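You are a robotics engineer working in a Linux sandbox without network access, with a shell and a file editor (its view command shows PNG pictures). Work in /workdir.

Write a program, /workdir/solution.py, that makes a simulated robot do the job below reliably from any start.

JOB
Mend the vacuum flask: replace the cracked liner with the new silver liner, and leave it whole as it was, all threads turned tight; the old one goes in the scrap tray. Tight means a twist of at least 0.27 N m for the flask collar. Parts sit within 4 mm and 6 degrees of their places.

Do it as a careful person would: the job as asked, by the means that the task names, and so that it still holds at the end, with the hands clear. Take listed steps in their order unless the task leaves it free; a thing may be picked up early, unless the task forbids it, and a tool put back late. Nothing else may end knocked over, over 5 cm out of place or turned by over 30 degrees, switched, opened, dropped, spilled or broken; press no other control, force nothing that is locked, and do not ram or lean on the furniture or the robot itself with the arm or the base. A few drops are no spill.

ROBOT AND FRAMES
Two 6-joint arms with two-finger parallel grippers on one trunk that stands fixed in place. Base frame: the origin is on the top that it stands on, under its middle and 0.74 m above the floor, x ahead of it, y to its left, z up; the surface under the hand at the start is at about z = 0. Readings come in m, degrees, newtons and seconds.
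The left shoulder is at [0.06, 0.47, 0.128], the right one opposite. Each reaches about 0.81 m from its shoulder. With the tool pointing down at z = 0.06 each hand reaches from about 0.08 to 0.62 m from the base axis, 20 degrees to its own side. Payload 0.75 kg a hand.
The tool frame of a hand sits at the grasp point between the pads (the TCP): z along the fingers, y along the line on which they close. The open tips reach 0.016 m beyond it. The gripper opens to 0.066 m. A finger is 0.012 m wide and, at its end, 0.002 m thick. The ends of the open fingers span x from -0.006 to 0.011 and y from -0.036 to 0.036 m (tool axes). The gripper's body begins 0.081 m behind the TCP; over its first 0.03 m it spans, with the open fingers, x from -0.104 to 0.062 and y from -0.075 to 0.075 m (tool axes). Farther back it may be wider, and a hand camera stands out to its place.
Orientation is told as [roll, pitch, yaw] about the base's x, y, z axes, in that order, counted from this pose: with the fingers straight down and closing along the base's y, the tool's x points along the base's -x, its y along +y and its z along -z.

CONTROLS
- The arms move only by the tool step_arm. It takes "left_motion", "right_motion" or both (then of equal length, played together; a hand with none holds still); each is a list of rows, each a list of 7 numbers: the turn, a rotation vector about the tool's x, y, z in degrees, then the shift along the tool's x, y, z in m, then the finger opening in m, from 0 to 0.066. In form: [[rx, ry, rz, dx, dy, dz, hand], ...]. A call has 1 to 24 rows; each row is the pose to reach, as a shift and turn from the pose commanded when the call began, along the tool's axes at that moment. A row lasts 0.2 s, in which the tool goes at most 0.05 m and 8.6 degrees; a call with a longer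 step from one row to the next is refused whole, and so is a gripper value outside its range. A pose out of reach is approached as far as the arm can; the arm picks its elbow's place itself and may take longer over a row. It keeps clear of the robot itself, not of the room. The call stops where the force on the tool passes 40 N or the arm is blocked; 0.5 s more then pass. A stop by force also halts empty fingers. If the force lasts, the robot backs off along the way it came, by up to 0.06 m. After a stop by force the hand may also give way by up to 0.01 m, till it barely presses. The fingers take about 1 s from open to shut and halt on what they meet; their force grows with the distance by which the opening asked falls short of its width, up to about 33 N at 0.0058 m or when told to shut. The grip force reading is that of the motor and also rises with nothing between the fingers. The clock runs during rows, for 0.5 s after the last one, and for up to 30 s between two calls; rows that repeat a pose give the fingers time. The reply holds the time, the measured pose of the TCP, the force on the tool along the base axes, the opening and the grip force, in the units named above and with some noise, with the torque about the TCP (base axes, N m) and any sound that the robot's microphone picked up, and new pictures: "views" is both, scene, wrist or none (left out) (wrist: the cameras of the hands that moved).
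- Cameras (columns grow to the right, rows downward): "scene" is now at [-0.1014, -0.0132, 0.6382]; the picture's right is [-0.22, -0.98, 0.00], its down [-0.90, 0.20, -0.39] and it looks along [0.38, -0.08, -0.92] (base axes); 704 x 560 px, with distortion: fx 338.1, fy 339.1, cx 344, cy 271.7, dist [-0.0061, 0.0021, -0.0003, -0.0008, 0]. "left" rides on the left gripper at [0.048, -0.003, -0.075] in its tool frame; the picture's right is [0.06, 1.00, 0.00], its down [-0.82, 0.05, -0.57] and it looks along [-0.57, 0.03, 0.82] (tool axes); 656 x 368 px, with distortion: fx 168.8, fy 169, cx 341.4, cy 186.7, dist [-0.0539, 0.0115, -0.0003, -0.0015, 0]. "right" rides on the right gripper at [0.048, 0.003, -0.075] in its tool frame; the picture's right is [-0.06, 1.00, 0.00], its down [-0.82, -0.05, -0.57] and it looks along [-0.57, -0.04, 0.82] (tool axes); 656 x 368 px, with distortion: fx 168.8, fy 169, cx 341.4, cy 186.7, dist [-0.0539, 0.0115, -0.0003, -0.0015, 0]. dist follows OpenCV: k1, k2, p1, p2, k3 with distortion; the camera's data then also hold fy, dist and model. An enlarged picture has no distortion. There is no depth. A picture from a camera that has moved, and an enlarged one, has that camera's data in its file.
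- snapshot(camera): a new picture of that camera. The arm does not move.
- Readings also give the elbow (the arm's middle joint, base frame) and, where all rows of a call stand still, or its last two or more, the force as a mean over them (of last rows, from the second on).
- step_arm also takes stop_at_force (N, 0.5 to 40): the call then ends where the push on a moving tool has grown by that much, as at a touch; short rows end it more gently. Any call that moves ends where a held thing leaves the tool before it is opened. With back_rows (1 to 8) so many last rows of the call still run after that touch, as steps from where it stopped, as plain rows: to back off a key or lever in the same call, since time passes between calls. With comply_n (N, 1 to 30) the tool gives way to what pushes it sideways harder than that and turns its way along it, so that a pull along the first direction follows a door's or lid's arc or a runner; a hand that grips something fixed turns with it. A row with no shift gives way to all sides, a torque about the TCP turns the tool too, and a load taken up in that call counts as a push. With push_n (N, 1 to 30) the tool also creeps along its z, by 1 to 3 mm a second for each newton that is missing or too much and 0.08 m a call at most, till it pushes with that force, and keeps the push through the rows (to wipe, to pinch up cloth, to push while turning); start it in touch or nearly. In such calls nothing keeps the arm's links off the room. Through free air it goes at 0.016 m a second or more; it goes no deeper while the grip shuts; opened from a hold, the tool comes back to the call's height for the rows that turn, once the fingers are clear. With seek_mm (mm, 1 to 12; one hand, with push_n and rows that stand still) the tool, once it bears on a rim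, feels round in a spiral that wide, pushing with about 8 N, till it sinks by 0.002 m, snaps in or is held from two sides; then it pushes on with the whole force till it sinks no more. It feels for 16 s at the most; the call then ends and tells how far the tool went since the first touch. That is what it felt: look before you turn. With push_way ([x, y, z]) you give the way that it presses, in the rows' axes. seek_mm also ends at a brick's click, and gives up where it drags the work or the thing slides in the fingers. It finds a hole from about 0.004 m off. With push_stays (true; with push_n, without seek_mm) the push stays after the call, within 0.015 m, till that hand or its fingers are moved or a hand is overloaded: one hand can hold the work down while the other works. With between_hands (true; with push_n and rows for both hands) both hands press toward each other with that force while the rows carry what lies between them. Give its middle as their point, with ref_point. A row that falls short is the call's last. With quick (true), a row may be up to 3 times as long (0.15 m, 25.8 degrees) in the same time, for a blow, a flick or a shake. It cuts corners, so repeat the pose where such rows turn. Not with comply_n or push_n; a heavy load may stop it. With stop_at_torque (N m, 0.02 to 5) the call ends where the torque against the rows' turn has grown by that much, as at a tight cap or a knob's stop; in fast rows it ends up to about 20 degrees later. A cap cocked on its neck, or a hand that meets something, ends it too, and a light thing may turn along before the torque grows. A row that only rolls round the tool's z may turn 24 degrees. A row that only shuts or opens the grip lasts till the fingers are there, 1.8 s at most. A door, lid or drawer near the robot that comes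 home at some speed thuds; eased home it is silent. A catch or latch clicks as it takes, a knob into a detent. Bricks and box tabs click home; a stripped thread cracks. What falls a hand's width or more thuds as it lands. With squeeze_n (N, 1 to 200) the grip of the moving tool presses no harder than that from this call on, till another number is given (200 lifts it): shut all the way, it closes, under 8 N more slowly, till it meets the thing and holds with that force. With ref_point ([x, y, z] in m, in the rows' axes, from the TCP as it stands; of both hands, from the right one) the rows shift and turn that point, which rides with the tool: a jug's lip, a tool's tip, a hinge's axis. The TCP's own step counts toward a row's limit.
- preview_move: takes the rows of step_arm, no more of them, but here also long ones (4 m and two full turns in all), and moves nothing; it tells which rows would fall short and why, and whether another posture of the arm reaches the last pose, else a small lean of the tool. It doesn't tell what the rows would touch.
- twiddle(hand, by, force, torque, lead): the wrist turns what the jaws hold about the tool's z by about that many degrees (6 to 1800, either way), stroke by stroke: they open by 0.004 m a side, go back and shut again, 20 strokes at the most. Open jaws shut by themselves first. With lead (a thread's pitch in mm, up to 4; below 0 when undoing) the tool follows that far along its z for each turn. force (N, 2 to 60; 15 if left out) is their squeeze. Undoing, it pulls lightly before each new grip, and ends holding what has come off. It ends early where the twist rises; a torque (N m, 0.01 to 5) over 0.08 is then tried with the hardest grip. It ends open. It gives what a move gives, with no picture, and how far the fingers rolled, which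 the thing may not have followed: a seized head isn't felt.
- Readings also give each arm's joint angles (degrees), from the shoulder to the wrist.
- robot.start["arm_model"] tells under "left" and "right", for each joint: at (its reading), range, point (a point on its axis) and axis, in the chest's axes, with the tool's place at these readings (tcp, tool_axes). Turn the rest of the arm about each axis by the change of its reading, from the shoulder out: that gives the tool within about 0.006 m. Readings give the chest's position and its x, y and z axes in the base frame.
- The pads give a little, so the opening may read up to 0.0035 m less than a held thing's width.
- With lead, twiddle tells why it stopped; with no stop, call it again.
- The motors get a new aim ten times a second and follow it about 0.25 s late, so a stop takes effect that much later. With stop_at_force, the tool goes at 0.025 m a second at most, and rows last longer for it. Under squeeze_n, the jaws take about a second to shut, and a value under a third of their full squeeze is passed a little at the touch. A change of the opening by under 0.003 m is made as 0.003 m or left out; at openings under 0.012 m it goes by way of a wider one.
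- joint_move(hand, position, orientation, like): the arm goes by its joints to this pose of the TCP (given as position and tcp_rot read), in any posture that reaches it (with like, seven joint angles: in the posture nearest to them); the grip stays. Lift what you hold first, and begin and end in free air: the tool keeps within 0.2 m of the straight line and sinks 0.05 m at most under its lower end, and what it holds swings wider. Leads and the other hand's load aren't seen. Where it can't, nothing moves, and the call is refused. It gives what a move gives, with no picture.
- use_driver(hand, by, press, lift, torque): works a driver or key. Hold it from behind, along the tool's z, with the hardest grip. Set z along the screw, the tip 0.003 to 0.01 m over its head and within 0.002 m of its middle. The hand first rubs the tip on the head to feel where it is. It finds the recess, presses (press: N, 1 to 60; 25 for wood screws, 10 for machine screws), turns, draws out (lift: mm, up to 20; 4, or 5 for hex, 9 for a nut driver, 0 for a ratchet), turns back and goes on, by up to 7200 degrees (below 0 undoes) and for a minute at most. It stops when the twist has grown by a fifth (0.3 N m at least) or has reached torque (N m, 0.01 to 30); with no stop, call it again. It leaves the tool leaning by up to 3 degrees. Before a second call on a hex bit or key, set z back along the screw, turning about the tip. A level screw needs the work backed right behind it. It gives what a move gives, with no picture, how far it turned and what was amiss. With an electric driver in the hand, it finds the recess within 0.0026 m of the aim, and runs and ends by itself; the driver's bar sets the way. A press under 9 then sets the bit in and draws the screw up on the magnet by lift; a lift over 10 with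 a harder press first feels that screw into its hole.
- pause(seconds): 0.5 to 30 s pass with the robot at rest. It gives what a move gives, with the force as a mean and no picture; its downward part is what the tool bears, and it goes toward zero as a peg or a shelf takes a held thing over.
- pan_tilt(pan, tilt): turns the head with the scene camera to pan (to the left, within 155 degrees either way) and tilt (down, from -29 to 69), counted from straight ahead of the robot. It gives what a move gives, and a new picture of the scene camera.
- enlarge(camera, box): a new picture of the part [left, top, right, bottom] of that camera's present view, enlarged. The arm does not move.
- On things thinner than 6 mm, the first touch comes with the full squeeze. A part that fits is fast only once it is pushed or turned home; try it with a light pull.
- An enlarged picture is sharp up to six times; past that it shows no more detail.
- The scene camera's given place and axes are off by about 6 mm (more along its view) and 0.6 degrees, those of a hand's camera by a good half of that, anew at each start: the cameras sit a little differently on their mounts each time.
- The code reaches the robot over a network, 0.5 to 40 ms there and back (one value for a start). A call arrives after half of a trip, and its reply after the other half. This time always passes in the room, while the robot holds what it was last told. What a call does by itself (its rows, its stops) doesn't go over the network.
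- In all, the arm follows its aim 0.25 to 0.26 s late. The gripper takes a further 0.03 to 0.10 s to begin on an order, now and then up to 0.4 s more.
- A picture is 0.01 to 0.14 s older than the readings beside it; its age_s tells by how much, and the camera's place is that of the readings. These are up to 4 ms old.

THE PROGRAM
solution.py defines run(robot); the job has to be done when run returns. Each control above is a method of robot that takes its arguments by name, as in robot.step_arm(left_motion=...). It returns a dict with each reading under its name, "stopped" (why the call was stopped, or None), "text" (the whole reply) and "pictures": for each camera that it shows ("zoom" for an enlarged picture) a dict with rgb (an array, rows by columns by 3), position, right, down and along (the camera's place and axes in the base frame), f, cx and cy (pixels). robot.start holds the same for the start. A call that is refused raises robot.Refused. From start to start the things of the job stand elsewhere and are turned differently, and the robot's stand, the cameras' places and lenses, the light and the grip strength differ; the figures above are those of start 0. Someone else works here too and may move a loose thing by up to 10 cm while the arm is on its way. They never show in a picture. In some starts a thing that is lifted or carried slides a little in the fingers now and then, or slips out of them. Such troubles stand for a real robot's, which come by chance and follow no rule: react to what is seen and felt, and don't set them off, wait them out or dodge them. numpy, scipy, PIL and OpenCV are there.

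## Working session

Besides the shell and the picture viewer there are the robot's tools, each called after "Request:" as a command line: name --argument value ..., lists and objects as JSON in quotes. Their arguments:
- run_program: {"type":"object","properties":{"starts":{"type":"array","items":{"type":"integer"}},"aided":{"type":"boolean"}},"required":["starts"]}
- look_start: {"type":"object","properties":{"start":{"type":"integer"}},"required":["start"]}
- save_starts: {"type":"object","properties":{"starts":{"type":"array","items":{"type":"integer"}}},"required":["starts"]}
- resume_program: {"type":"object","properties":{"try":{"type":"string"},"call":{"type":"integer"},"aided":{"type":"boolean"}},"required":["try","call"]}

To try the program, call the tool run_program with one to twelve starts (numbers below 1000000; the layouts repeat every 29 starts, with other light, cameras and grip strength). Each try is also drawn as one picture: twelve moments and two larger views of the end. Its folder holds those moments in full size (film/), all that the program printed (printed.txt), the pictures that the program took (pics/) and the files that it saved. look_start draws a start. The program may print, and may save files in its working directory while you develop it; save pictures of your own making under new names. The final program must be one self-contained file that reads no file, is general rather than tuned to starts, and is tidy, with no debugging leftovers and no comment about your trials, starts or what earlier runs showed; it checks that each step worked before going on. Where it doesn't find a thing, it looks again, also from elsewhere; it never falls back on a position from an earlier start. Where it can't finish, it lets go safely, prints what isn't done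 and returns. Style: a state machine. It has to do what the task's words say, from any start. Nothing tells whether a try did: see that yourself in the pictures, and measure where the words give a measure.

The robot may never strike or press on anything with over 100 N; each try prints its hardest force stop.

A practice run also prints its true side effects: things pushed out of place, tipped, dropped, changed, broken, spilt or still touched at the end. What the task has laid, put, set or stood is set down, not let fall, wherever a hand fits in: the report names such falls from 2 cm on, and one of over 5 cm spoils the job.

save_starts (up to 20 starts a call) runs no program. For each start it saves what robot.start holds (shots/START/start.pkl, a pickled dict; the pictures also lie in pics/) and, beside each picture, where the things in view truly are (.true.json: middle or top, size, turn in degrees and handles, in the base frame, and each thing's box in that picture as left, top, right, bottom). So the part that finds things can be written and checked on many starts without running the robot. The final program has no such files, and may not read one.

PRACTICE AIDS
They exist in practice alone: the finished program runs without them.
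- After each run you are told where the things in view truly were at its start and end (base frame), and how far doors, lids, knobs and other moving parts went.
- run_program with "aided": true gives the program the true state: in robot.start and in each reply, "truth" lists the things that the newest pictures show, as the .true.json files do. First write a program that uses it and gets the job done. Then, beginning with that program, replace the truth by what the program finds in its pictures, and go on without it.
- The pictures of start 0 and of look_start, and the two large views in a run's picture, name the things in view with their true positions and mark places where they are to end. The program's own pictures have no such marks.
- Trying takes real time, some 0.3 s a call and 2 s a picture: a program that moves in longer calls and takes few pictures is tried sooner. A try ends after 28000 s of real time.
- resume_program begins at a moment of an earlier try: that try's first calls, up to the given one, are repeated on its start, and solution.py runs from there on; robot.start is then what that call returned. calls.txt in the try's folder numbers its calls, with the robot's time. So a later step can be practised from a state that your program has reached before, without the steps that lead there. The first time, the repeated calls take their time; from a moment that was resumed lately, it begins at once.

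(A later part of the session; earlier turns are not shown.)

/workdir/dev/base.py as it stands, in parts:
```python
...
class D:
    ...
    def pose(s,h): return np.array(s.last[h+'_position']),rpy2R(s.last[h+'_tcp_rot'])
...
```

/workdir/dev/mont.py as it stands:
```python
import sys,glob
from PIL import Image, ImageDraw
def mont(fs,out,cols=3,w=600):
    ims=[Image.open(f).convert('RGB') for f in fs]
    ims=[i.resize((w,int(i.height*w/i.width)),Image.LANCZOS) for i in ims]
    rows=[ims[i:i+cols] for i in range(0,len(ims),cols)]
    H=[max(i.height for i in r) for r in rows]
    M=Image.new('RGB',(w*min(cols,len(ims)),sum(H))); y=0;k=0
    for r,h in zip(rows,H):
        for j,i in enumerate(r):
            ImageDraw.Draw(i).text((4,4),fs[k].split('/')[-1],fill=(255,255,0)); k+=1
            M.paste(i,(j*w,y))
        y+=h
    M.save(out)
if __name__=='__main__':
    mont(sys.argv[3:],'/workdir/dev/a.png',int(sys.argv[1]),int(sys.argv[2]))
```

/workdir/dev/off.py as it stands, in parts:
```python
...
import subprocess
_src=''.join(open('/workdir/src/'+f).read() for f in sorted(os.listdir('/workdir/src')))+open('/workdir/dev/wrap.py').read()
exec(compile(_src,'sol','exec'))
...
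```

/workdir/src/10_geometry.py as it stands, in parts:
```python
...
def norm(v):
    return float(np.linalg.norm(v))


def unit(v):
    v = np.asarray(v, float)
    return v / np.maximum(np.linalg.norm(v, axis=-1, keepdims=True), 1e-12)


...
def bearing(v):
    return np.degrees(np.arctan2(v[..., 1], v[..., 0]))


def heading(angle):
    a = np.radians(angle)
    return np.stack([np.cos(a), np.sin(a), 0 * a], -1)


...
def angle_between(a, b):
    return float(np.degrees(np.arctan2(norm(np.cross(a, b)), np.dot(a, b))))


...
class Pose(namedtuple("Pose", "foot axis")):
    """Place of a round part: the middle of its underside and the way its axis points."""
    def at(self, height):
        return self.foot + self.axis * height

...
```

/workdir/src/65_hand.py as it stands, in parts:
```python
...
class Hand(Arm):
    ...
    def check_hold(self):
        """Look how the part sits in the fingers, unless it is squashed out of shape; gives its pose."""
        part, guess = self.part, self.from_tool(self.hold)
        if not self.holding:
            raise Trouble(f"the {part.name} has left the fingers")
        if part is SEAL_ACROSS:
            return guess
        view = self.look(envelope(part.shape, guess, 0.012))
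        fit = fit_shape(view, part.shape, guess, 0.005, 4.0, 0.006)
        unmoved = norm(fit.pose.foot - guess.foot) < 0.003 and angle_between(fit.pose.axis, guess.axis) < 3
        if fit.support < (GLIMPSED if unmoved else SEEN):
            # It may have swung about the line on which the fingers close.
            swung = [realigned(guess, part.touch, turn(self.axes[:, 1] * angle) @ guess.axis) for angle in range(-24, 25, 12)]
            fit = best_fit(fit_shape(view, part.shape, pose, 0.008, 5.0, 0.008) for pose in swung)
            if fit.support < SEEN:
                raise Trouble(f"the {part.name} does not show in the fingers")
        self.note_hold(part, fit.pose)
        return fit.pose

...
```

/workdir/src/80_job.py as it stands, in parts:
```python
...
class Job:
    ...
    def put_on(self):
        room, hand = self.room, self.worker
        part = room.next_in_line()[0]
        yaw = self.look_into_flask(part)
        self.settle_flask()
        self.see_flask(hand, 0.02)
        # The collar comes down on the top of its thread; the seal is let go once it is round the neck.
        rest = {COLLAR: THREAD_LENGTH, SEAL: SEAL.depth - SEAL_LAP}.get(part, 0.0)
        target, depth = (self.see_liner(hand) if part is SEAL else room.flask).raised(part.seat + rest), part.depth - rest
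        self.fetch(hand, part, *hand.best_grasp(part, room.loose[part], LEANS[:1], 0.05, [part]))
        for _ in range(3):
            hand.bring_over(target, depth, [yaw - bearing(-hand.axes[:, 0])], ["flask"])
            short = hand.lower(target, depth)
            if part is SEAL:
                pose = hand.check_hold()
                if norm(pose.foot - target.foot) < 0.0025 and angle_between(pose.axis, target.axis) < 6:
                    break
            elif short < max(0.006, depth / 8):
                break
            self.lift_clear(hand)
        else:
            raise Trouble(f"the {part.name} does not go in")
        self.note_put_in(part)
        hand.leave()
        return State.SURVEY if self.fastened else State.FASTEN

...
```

```bash
cd /workdir; cat dev/lg.sh; dev/lg.sh 053_start34 212 262 170 | grep -E "==|!!|fit#|> (find|check|lower|grip)|stopped|heard"; echo; dev/lg.sh 053_start38 436 640 170 | grep -E "==|!!|fit#.*(orange)|> (find_part|check|lower)|heard"; echo;  dev/lg.sh 053_start45 805 870 200 | grep -E "==|!!|fit#|> (find_part|check|lower)|heard"
```

```text
#!/bin/bash
# lg.sh RUN [from to] : condensed log; with a range, every line of those calls
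f=/workdir/runs/$1/log.txt
if [ -z "$2" ]; then grep -v -E '^\[[0-9]+ t=[0-9]+\]   [LR] [0-9]+r' $f | sed -E 's/ t=[0-9]+\]/]/; s/cream\+red/cas/; s/ +/ /g; s/\[ /[/g' | cut -c1-150
else awk -v a=$2 -v b=$3 '{n=substr($1,2)+0} n>=a&&n<=b' $f | sed -E 's/cream\+red/cas/; s/ +/ /g; s/\[ /[/g' | cut -c1-${4:-170}; fi
[214 t=378] fit#38 cream top=[146.7 -84.9 266.9] d=[-1.2 -1. -0.5] ax=[-1.2 -2.2] sup=0.78 sc=0.66
[214 t=378] > check_hold collar touch@[3.3 0.4 6.7] tilt [1.9 0.4]
[216 t=386] R 15r p=[348.8 -399.6 184.4] q=[16. -10.9 110.5 -3.4 80.7 18.1] F=[0.8, 0.3, 0.1] Mz=-0.04 gap=0.0/19 stopped in row 9 (right hand): the held thing left the t
[216 t=386] !! TROUBLE the right arm was stopped in row 9 (right hand): the held thing left the tool; the commanded pose is now the measured one
[216 t=386] == RECOVER inside=['cracked liner', 'seal']
[221 t=393] == SURVEY inside=['cracked liner', 'seal', 'collar']
[224 t=396] fit#39 None top=[92.8 -203.1 178.9] d=[-1.2 1.4 2.9] ax=[-0.1 0.2] sup=0.84 sc=0.69
[224 t=396] > find_part new liner True [93.9 -204.5 -0. ]
[225 t=396] fit#40 cork top=[328.7 -151.4 32.5] d=[9.3 -10.9 -2.2] ax=[0.5 0.2] sup=0.98 sc=0.85
[225 t=396] > find_part cork True [319.5 -140.6 -1.3]
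[226 t=396] fit#41 red top=[368.8 -288.8 46.3] d=[8.8 -9.9 0.9] ax=[-0.2 0.2] sup=0.98 sc=0.93
[226 t=396] > find_part cup True [360. -278.9 -1.7]
[226 t=396] == INSPECT inside=['cracked liner', 'seal', 'collar']
[229 t=403] fit#42 cream top=[152. -85.2 182.9] d=[2.5 -0.4 -8.1] ax=[-1. 0.7] sup=0.17 sc=0.16
[229 t=403] fit#43 cream top=[154.3 -85.1 196.2] d=[4.7 -0.3 -11.8] ax=[-2.6 3.9] sup=0.17 sc=0.12
[229 t=403] fit#44 cream top=[154.7 -87. 212.1] d=[5.2 -2.2 -12.9] ax=[-7.4 3.7] sup=0.17 sc=0.07
[231 t=410] fit#45 cream top=[142.3 -88.1 185.2] d=[-7.2 -3.3 -5.8] ax=[2.2 1.6] sup=0.12 sc=0.18
[231 t=410] fit#46 cream top=[145.8 -74.8 195.4] d=[-3.7 10. -12.6] ax=[-10.5 17.9] sup=0.27 sc=0.18
[231 t=410] fit#47 cream top=[152.2 -86.2 217.1] d=[2.7 -1.4 -7.9] ax=[-7.3 4. ] sup=0.17 sc=0.12
[231 t=410] == SURVEY inside=['cracked liner', 'seal']
[234 t=416] fit#48 None top=[92.7 -203. 179. ] d=[-1.2 1.4 3. ] ax=[-0.1 0.2] sup=0.85 sc=0.71
[234 t=416] > find_part new liner True [93.9 -204.5 -0. ]
[235 t=416] fit#49 cream top=[346.1 -404.1 68. ] d=[-3.9 1.9 1. ] ax=[0.2 -0. ] sup=0.75 sc=0.79
[235 t=416] > find_part collar True [346.7 -404.7 -0. ]
[235 t=416] == TAKE_OFF inside=['cracked liner', 'seal']
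[240 t=429] fit#50 cas top=[146.7 -83.4 136.8] d=[-2.8 1.4 0.8] ax=[1.2 -0.5] sup=0.79 sc=0.66
[241 t=429] fit#51 tarnish+orange top=[147.2 -84.5 189.9] d=[0.5 -1.1 0.1] ax=[1. -0.5] sup=0.82 sc=0.74
[249 t=440] fit#52 tarnish+orange top=[147.6 -84.8 189.7] d=[0.9 -1.4 -0.1] ax=[0.9 -0.4] sup=0.77 sc=0.73

[441 t=726] fit#64 orange top=[464.5 -440. 28.5] d=[3.6 0.1 0.2] ax=[-0.1 -0.2] sup=0.84 sc=0.83
[441 t=726] > check_hold seal touch@[1.9 22.1 11.4] tilt [-0.9 -0.1]
[442 t=729] !! TROUBLE the right arm was stopped in row 6 (right hand): the held thing left the tool; the commanded pose is now the measured one
[442 t=729] == RECOVER inside=['new liner']
[447 t=736] == SURVEY inside=['new liner', 'seal']
[450 t=740] > find_part cracked liner True [48.5 189.8 5.6]
[451 t=740] > find_part collar True [341.8 -459.8 -0.2]
[452 t=740] > find_part cork True [400.3 -360.2 0.4]
[453 t=740] > find_part cup True [302.2 -318.4 0.7]
[453 t=740] == INSPECT inside=['new liner', 'seal']
[456 t=746] fit#69 orange top=[164.5 -128.1 165. ] d=[-2.7 -8. -1.5] ax=[-0. 0.] sup=0.06 sc=0.07
[456 t=746] fit#70 orange top=[166.6 -119.4 183.6] d=[-0.7 0.8 0.1] ax=[-0.1 0.1] sup=0.00 sc=0.01
[456 t=746] fit#71 orange top=[167.1 -120.8 200.2] d=[-0.2 -0.6 -0.3] ax=[-0. 0.] sup=0.00 sc=0.01
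[458 t=752] fit#72 orange top=[161.3 -115.3 162.3] d=[-6. 4.9 -4.2] ax=[-0. -0.2] sup=0.08 sc=0.08
[458 t=752] fit#73 orange top=[161.3 -111.2 175. ] d=[-6. 8.9 -8.6] ax=[-1. -9.7] sup=0.06 sc=0.02
[458 t=752] fit#74 orange top=[166. -119.3 199.6] d=[-1.3 0.9 -0.9] ax=[-0.9 0.1] sup=0.01 sc=0.00
[458 t=752] == SURVEY inside=['new liner']
[461 t=757] > find_part cracked liner True [48.5 189.8 5.6]
[462 t=757] fit#76 orange top=[467.3 -456.9 7.9] d=[1.3 1.1 -4.1] ax=[-0.2 -0.2] sup=0.86 sc=0.89
[462 t=757] > find_part seal True [463.7 -454. 0. ]
[462 t=757] == PUT_ON inside=['new liner']
[470 t=772] fit#79 orange top=[485.7 -444.7 11.2] d=[22. 9.2 -0.8] ax=[-0.1 -0. ] sup=0.06 sc=0.05
[470 t=772] !! TROUBLE the seal is not where it should be
[470 t=772] == RECOVER inside=['new liner']
[479 t=788] == SURVEY inside=['new liner']
[483 t=795] > find_part cracked liner True [48.5 189.8 5.6]
[484 t=795] fit#82 orange top=[479. -444.8 15.5] d=[15.3 9.1 3.5] ax=[-0. 0.] sup=0.07 sc=0.05
[485 t=795] fit#83 orange top=[529.3 -443.8 8.2] d=[-0.7 -1.8 -3.8] ax=[-0.2 -0.2] sup=0.85 sc=0.90
[485 t=795] > find_part seal True [525.6 -441.1 0. ]
[486 t=795] > find_part collar True [341.8 -459.8 -0.2]
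[487 t=795] > find_part cork True [400.3 -360.2 0.4]
[488 t=795] > find_part cup True [302.2 -318.4 0.7]
[488 t=795] == INSPECT inside=['new liner']
[492 t=811] == SURVEY inside=['new liner']
[497 t=822] > find_part cracked liner True [48.5 189.8 5.6]
[497 t=822] == STEADY inside=['new liner']
[507 t=841] == PUT_ON inside=['new liner']
[516 t=860] fit#96 orange top=[529.4 -439.8 12.9] d=[3.8 1.3 0.9] ax=[-0.5 0.3] sup=0.78 sc=0.81
[521 t=866] fit#97 orange top=[529.1 -440.3 13.3] d=[-0.3 -0.5 0.4] ax=[-0.1 -0.1] sup=0.72 sc=0.72
[542 t=895] fit#98 orange top=[530.7 -441.9 28.5] d=[0.6 -0.8 -0.4] ax=[-0.7 0. ] sup=0.75 sc=0.70
[542 t=895] > check_hold seal touch@[2.4 22.7 9.2] tilt [-0.1 -0.2]
[546 t=911] fit#99 orange top=[166.8 -119.5 218.4] d=[0.4 -0. -0. ] ax=[-0.8 0.6] sup=0.84 sc=0.67
[546 t=911] > check_hold seal touch@[2.6 22.3 9.3] tilt [-0.1 -0.1]
[551 t=919] > lower short -0.9 target [166.3 -119.3 181.6]
[552 t=919] fit#100 orange top=[167.4 -118.2 196.4] d=[0.7 0.5 3.8] ax=[5.8 7.3] sup=0.85 sc=0.62
[552 t=919] > check_hold seal touch@[1.9 21.1 5.5] tilt [-6.1 -7.9]
[557 t=926] fit#101 orange top=[166.2 -119. 216.1] d=[0.1 0.1 -2.7] ax=[-4.6 -2. ] sup=0.86 sc=0.65
[557 t=926] > check_hold seal touch@[2.2 21.6 8.2] tilt [-5.1 -3.1]
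[564 t=936] > lower short 0.2 target [166.3 -119.3 181.6]
[565 t=936] fit#102 orange top=[167.9 -117.8 197.2] d=[0.4 0.1 3.6] ax=[5.8 5.6] sup=0.89 sc=0.64
[565 t=936] > check_hold seal touch@[1.6 20.6 4.7] tilt [-9.2 -10.4]
[569 t=944] fit#103 orange top=[165. -117.3 218.6] d=[-0.2 0.5 -3.1] ax=[-5.5 -1.2] sup=0.85 sc=0.69
[569 t=944] > check_hold seal touch@[1.6 21.5 7.7] tilt [-9.6 -5. ]
[574 t=951] > lower short 0.3 target [166.3 -119.3 181.6]
[575 t=951] fit#104 orange top=[168.8 -118.2 197.5] d=[0.7 -0.1 3.8] ax=[7.2 2.7] sup=0.82 sc=0.61
[575 t=951] > check_hold seal touch@[1.1 20.1 4.2] tilt [-10.6 -13. ]
[577 t=955] !! TROUBLE the seal does not go in
[577 t=955] == RECOVER inside=['new liner']
[582 t=965] fit#105 orange top=[22.8 -179.7 27.7] d=[-0.1 0.3 -4.1] ax=[-5.6 -4.6] sup=0.90 sc=0.76
[582 t=965] > check_hold seal touch@[1.6 21.2 8.1] tilt [-11. -5.8]
[586 t=971] > lower short -0.3 target [20. -180. 0.]
[601 t=996] == SURVEY inside=['new liner']
[605 t=1002] > find_part cracked liner True [48.5 189.8 5.6]
[606 t=1002] fit#108 orange top=[19.7 -179. 7.4] d=[-0.8 1.1 -4.3] ax=[-0.5 0.3] sup=0.97 sc=0.91
[606 t=1002] > find_part seal True [20.4 -180.1 -0.3]
[607 t=1002] > find_part collar True [341.8 -459.8 -0.2]
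[608 t=1002] > find_part cork True [400.3 -360.2 0.4]
[609 t=1002] > find_part cup True [302.2 -318.4 0.7]
[609 t=1002] == INSPECT inside=['new liner']
[612 t=1016] == SURVEY inside=['new liner']
[617 t=1026] > find_part cracked liner True [48.5 189.8 5.6]
[617 t=1026] == STEADY inside=['new liner']
[626 t=1044] == PUT_ON inside=['new liner']
[635 t=1061] fit#121 orange top=[21.3 -181.5 11.3] d=[0.9 -1.5 -0.3] ax=[-0.5 0.5] sup=0.89 sc=0.84
[640 t=1067] fit#122 orange top=[21.7 -181.6 11.5] d=[0.5 -0.1 0.2] ax=[0. 0.] sup=0.79 sc=0.80

[807 t=1269] == SURVEY inside=['new liner', 'seal', 'collar', 'cork']
[810 t=1275] fit#114 tarnish top=[195.9 228.3 185.8] d=[-5.7 10.5 6.1] ax=[-0. -0.5] sup=0.76 sc=0.69
[810 t=1275] > find_part cracked liner True [201.6 217.9 3.7]
[810 t=1275] == PUT_ON inside=['new liner', 'seal', 'collar', 'cork']
[814 t=1282] fit#115 cas+cream+cork top=[82.3 -132. 207.1] d=[-0.2 -0.7 1. ] ax=[0.6 -0.4] sup=0.85 sc=0.78
[816 t=1286] fit#116 red top=[279.6 -161. 45.7] d=[-1. -0.8 -0.5] ax=[0.3 -0.4] sup=0.78 sc=0.79
[818 t=1288] fit#117 red top=[280. -161.1 45.6] d=[0.5 -0.2 -0.1] ax=[0.2 -0.3] sup=0.72 sc=0.78
[826 t=1299] fit#118 red top=[281.6 -161.4 61.5] d=[1.1 -1.1 0.6] ax=[-0.3 -0.3] sup=0.74 sc=0.77
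[826 t=1299] > check_hold cup touch@[1.3 0.6 7.3] tilt [0.5 -0. ]
[828 t=1305] fit#119 red top=[79.9 -130. 269.6] d=[-0.8 1.7 -1.6] ax=[-2. -0.8] sup=0.45 sc=0.59
[828 t=1305] fit#120 red top=[83. -129.1 264. ] d=[2.4 9.1 -5.9] ax=[1.9 -12.7] sup=0.51 sc=0.49
[828 t=1305] fit#121 red top=[80.7 -129.8 266.5] d=[-0. 5.1 -4.4] ax=[-1.8 -9.4] sup=0.32 sc=0.60
[828 t=1305] fit#122 red top=[80. -129.9 269.1] d=[-0.7 1.8 -2. ] ax=[-1.9 -1.9] sup=0.47 sc=0.61
[828 t=1305] fit#123 red top=[80.6 -131. 271.3] d=[-0.1 -2.7 0.5] ax=[-0.6 0.7] sup=0.48 sc=0.46
[828 t=1305] fit#124 red top=[80. -107.7 259.3] d=[-0.7 17.5 -10.4] ax=[-4.8 18.1] sup=0.41 sc=0.27
[828 t=1305] !! TROUBLE the cup does not show in the fingers
[828 t=1305] == RECOVER inside=['new liner', 'seal', 'collar', 'cork']
[832 t=1316] fit#125 red top=[-39.4 -218.9 66.9] d=[-0.2 0.5 0.3] ax=[-0.1 0.2] sup=0.73 sc=0.70
[832 t=1316] > check_hold cup touch@[0.9 0.8 7. ] tilt [0.5 0.1]
[836 t=1322] > lower short -0.7 target [-40. -220. 0.]
[849 t=1339] == SURVEY inside=['new liner', 'seal', 'collar', 'cork']
[852 t=1344] fit#126 tarnish top=[195.9 228.4 185.8] d=[-5.7 10.5 6. ] ax=[-0. -0.5] sup=0.75 sc=0.68
[852 t=1344] > find_part cracked liner True [201.6 217.9 3.7]
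[853 t=1344] fit#127 red top=[-38.1 -212.7 46.2] d=[0.3 7. -0.1] ax=[0.1 -0.3] sup=0.86 sc=0.85
[853 t=1344] > find_part cup True [-38.4 -219.7 -0.7]
[853 t=1344] == PUT_ON inside=['new liner', 'seal', 'collar', 'cork']
[858 t=1356] fit#128 cas+cream+cork top=[82.4 -135.8 206.2] d=[0.1 -3.8 -0.8] ax=[0.1 -0.7] sup=0.84 sc=0.77
[860 t=1361] fit#129 red top=[-37.9 -223.8 45.1] d=[0.5 -4.1 -1.2] ax=[-0. -0.4] sup=0.86 sc=0.83
[863 t=1364] fit#130 red top=[-37.7 -224. 45.4] d=[0.2 -0.2 0.3] ax=[0.3 -0.4] sup=0.83 sc=0.80
```

```bash
cd /workdir; cat dev/seal.py; for r in 052 053; do python3 dev/seal.py $r; done | cut -c1-200; dev/lg.sh 053_start38 543 553 150;  dev/lg.sh 053_start38 655 690 150 | grep -E "fit|>"
```

```text
import sys,re,glob
for f in sorted(glob.glob(f'/workdir/runs/{sys.argv[1]}_start*/log.txt')):
    L=open(f).read().split('\n'); 
    for i,l in enumerate(L):
        if "== TAKE_OFF inside=['cracked liner', 'seal']" in l:
            j=i+1; out=[]; z0=None
            while j<len(L) and '== ' not in L[j] and 'lower' not in L[j]:
                m=re.search(r'([LR]) (\d+)r p=\[(.*?)\].*F=\[(.*?)\].*gap=([\d.]+)/(\d+) (.*)',L[j])
                if m:
                    z=float(m[3].split()[2]); g=float(m[5])
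                    if "'squeeze_n': 3" in m[7]: z0=z; side=m[1]
                    if z0 is not None and m[1]==side and len(out)<16: out.append(f"{z-z0:.0f}:{g:.0f}"+('*' if 'stopped' in m[7] or 'left' in m[7] else ''))
                j+=1
            print(f.split('/')[-2], z0, ' '.join(out))
052_start13 169.2 0:51 3:51 6:51 11:51 15:51 18:51 22:51 26:51 30:48 35:45 38:44 42:44 46:44 46:34 45:29 73:29
052_start29 171.0 0:50 3:50 8:50 10:50 15:50 17:50 21:50 26:50 32:47 32:47 40:40 41:40 45:40 47:31 47:29 71:29
052_start30 167.4 0:50 3:50 6:50 10:50 14:50 18:50 22:50 27:50 31:50 35:47 39:45 41:39 46:39 45:30 45:29 71:29
052_start31 166.2 0:51 5:51 9:51 12:51 17:51 20:51 24:51 27:51 32:49 36:45 40:41 43:41 46:41 48:32 48:30 106:30
052_start32 166.1 0:52 4:50* 13:50 16:50 19:50 21:50 24:50 27:50 36:48 40:45 43:44 47:44 49:44 49:30 49:29 76:29
052_start33 169.8 0:50 7:50 9:50 12:50 18:50 22:50 24:50 27:50 33:47 38:43 40:44 43:44 49:44 50:34 51:30 104:29
052_start34 172.9 0:51 5:51 8:51 12:51 15:51 20:51 23:51 27:51 30:49 36:45 38:39 41:39 48:39 49:32 49:29 74:29
052_start35 168.1 0:51 3:51 6:51 12:51 15:51 20:51 24:51 27:51 31:48 36:44 39:43 43:43 48:43 49:30 50:30 71:30
052_start36 166.1 0:51 4:51 9:51 11:51 14:51 19:51 22:51 26:51 30:50 34:48 40:46 42:45 45:45 46:32 46:29 75:29
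052_start39 168.2 0:51 4:51 7:51 13:51 16:51 19:51 24:51 28:51 32:49 37:46 39:41 43:40 48:40 48:34 49:31 -32:30
052_start40 169.9 0:51 4:50 7:50 10:50 14:50 18:50 22:50 26:50 30:48 33:47 38:41 41:41 46:41 46:31 46:29 -130:29
052_start47 166.5 0:52 6:51 8:51 13:51 17:51 19:51 23:51 29:51 33:49 36:44 39:39 44:39 47:39 47:33 47:30 103:30
053_start29 169.5 0:50 4:50 6:50 11:50 16:50 17:50 22:50 26:50 31:50 34:48 39:41 42:38 45:38 45:31 45:29 72:29
053_start30 167.1 0:50 4:50 7:50 12:50 16:50 19:50 23:50 26:50 31:47 33:47 38:40 42:40 45:40 45:30 46:29 103:29
053_start34 174.6 0:51 1:51 5:51 10:51 15:51 18:51 22:51 25:51 30:48 34:46 37:46 42:46 45:46 46:31 46:30 74:29
053_start37 169.7 0:51 5:51 9:51 12:51 16:51 19:51 23:51 27:51 31:49 34:46 38:41 43:41 47:41 48:32 49:30 105:30
053_start38 170.6 0:50 4:50 8:50 11:50 16:50 19:50 22:50 27:50 31:47 36:42 38:38 42:38 45:38 45:30 45:29 74:29
053_start39 166.8 0:51 4:51 8:51 13:51 14:51 19:51 24:51 27:51 32:48 37:42 39:42 41:42 46:42 46:35 46:32 102:30
053_start40 170.3 0:51 4:51 7:51 12:51 15:51 18:51 21:51 27:51 31:48 36:41 38:41 41:41 46:41 46:34 46:30 116:30
053_start41 170.5 0:51 3:51 7:51 11:51 14:51 19:51 23:51 26:51 31:48 34:47 34:44 42:40 45:40 45:32 46:30 72:29
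053_start42 168.9 0:51 4:51 7:51 10:51 14:51 18:51 21:51 26:51 30:51 34:48 38:48 43:42 45:42 46:34 46:31 73:29
053_start43 168.1 0:50 4:50 7:50 11:50 16:50 19:50 23:50 26:50 31:49 34:47 39:44 41:44 47:44 48:30 48:29 104:29
053_start44 167.3 0:51 4:50 8:50 13:50 16:50 18:50 21:50 27:50 30:50 34:47 40:40 41:40 45:40 45:33 46:30 139:29
053_start45 168.4 0:50 4:50 7:50 11:50 15:50 18:50 24:50 27:50 32:49 34:47 39:45 42:45 46:45 47:34 47:29 108:29
[543 t=901] R 23r p=[395.6 -345.6 271.7] q=[20.3 0.3 81.3 0.1 98.4 111. ] F=[3.4, 0.8, 0.3] Mz=0.01 gap=7.0/25 
[544 t=906] R 23r p=[297.6 -203.7 273.6] q=[48.6 0.1 81.1 -0.5 98.7 29.5] F=[-0.2, -0.3, -2.0] Mz=-0.02 gap=7.0/26 
[545 t=911] R 23r p=[187.7 -113.7 230.4] q=[70.8 4.4 84.2 -0.9 92.5 -36.7] F=[-0.1, 0.1, 3.3] Mz=0.01 gap=6.4/23 
[546 t=911] fit#99 orange top=[166.8 -119.5 218.4] d=[0.4 -0. -0. ] ax=[-0.8 0.6] sup=0.84 sc=0.67
[546 t=911] > check_hold seal touch@[2.6 22.3 9.3] tilt [-0.1 -0.1]
[547 t=913] R 4r p=[187. -113.2 217.3] q=[70.6 4.4 86.7 -0.3 90. -36.9] F=[1.5, 7.3, 2.6] Mz=-0.01 gap=6.4/24 
[547 t=913] > slide n=1 within=0.7 off [-0.4 0.5 -0.1] sag [-0.52, -0.8, 0.02] play [0.2, 1.05, 0.21, 0.19, 0.15, 0.16]
[548 t=915] R 4r p=[187.9 -113.3 213.7] q=[70.4 4.4 87.4 -0.2 89.1 -37. ] F=[3.2, 7.2, 2.8] Mz=0.02 gap=6.4/23 
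[549 t=916] R 4r p=[188. -112.6 210.8] q=[70.3 4.3 88. -0.1 88.3 -37. ] F=[3.0, 7.8, 4.5] Mz=0.0 gap=6.4/24 
[550 t=917] R 4r p=[188.1 -113.4 208.1] q=[70.3 4.1 88.9 -0.1 87.5 -37. ] F=[3.0, 6.9, 5.4] Mz=-0.01 gap=6.4/24 
[551 t=919] R 5r p=[187.7 -113.2 204.5] q=[70.3 4. 89.6 0. 86.7 -37. ] F=[-0.3, 2.0, 7.1] Mz=-0.02 gap=6.7/24 
[551 t=919] > feel short 1.1 off [0.4 0.5 1.1]
[551 t=919] > lower short -0.9 target [166.3 -119.3 181.6]
[552 t=919] fit#100 orange top=[167.4 -118.2 196.4] d=[0.7 0.5 3.8] ax=[5.8 7.3] sup=0.85 sc=0.62
[552 t=919] > check_hold seal touch@[1.9 21.1 5.5] tilt [-6.1 -7.9]
[553 t=921] R 5r p=[188.6 -113.7 208.3] q=[70.2 4.1 88.8 -0.1 87.7 -37. ] F=[1.3, 4.5, -0.1] Mz=-0.01 gap=6.4/23 
[656 t=1090] > slide n=2 within=0.7 off [0.2 -0.5 0.3] sag [-0.06, -1.62, -0.4] play [0.07, 1.17, 0.3, 0.13, 0.2, 0.21]
[659 t=1093] fit#123 orange top=[24. -183.2 26.2] d=[1.7 -0.8 0.1] ax=[-0.2 0.1] sup=0.84 sc=0.81
[659 t=1093] > check_hold seal touch@[2.4 22.8 8.1] tilt [-0.1 -0.4]
[662 t=1100] fit#124 orange top=[167.4 -120.9 218.2] d=[0.2 0. -0.4] ax=[-0.1 0.1] sup=0.85 sc=0.67
[662 t=1100] > check_hold seal touch@[2.5 22.9 8.4] tilt [-0.2 -0.4]
[664 t=1103] > slide n=2 within=0.7 off [0.2 0.6 0.1] sag [-0.46, -1.1, -0.29] play [0.07, 0.98, 0.3, 0.06, 0.2, 0.27]
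[668 t=1109] > feel short 1.0 off [0. -0.5 1.1]
[668 t=1109] > lower short -0.9 target [166.7 -121.1 181.3]
[669 t=1109] fit#125 orange top=[166.7 -121.4 192.2] d=[-0.1 0.2 -0.1] ax=[-0.1 -0.2] sup=0.85 sc=0.73
[669 t=1109] > check_hold seal touch@[2.5 22.7 8.5] tilt [-0.3 -0.3]
[674 t=1116] > feel short -1.0 off [-0.4 -0.8 1. ]
[679 t=1122] fit#126 orange top=[166.9 -120.8 165. ] d=[-1.2 0.2 -0.9] ax=[-0.1 0.1] sup=0.86 sc=0.74
[679 t=1122] fit#127 orange top=[166.9 -120.8 165.2] d=[-1.2 0.2 -17.7] ax=[-0.1 0.1] sup=0.86 sc=0.71
[679 t=1122] fit#128 orange top=[167. -120.7 165.3] d=[-1.2 0.3 -34.6] ax=[-0.1 0.1] sup=0.86 sc=0.54
[683 t=1132] fit#129 tarnish top=[45. 189.9 182.1] d=[-3.6 0.1 0.5] ax=[-0.3 -0.4] sup=0.72 sc=0.72
[683 t=1132] > find_part cracked liner True [48.5 189.8 5.6]
[688 t=1144] fit#130 cas top=[168.7 -119.3 135.1] d=[0.6 1.7 0.2] ax=[-0. -0.1] sup=0.65 sc=0.57
```

```bash
cd /workdir; python3 dev/mont.py 2 656 runs/053_start38/fit099.jpg runs/053_start38/fit100.jpg runs/053_start45/fit119.jpg runs/053_start38/fit078.jpg
```

```text
(no output)
```

View /workdir/dev/a.png

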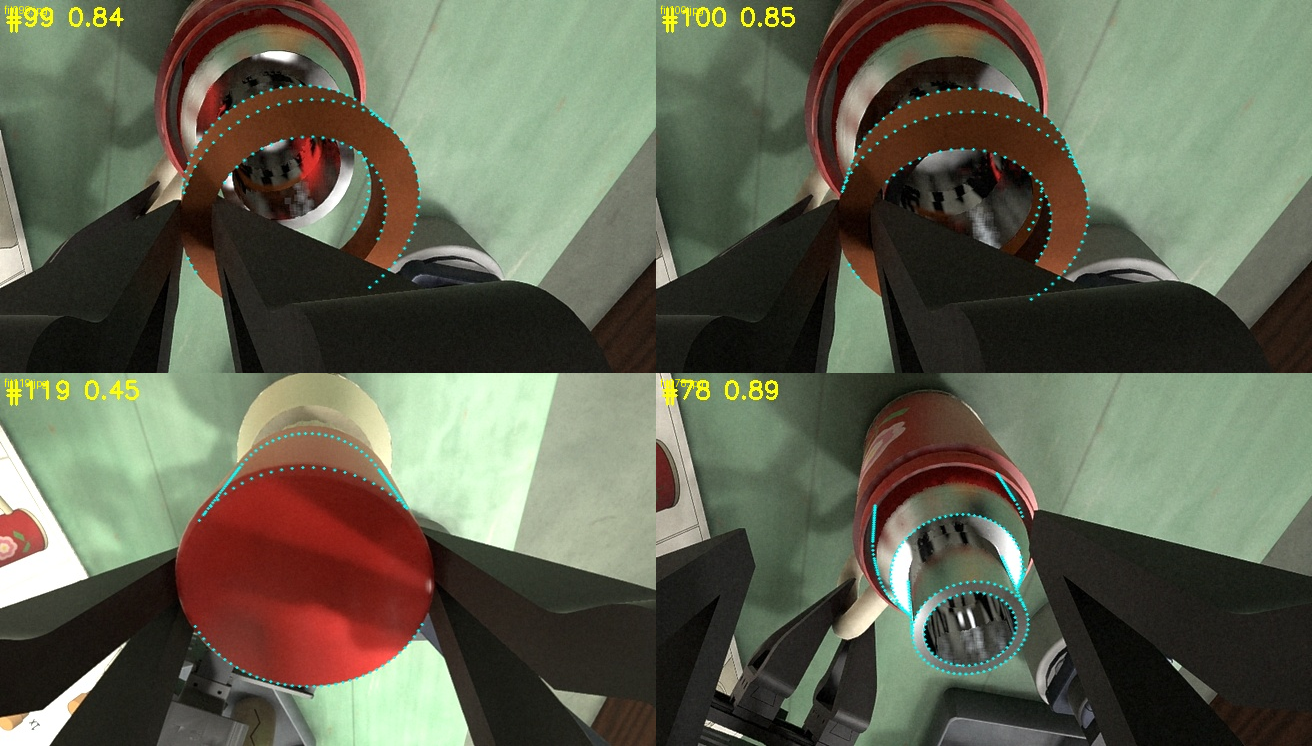

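```bash
cd /workdir; cat > dev/ed.py <<'EOF'
def sub(f, a, b):
    s = open('/workdir/src/'+f).read()
    assert s.count(a) == 1, (f, a, s.count(a))
    open('/workdir/src/'+f, 'w').write(s.replace(a, b))
def between(f, a, b, new):
    s = open('/workdir/src/'+f).read()
    assert s.count(a) == 1 and s.count(b) == 1, (a, b)
    open('/workdir/src/'+f, 'w').write(s[:s.index(a)] + new + s[s.index(b):])
J, H, A, P, R, S, V = '80_job.py', '65_hand.py', '60_arm.py', '70_plan.py', '45_room.py', '50_survey.py', '20_vision.py'
EOF
python3 - <<'EOF'
exec(open('dev/ed.py').read())
sub(H, 'norm(fit.pose.foot - guess.foot) < 0.003 and angle_between(fit.pose.axis, guess.axis) < 3', 'norm(fit.pose.at(part.touch) - guess.at(part.touch)) < 0.003 and angle_between(fit.pose.axis, guess.axis) < 4')
sub(J, '''                    break
            elif short < max''', '''                    break
                # It has caught on the neck where it stands highest, or else by the fingers: aim farther that way.
                caught = target.axis - pose.axis + 0.05 * unit(hand.position - pose.foot)
                target = Pose(target.foot + 0.0012 * heading(bearing(caught)), target.axis)
            elif short < max''')
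EOF
dev/build.sh dev dev/slip.py
```

```text
2525 solution.py
```

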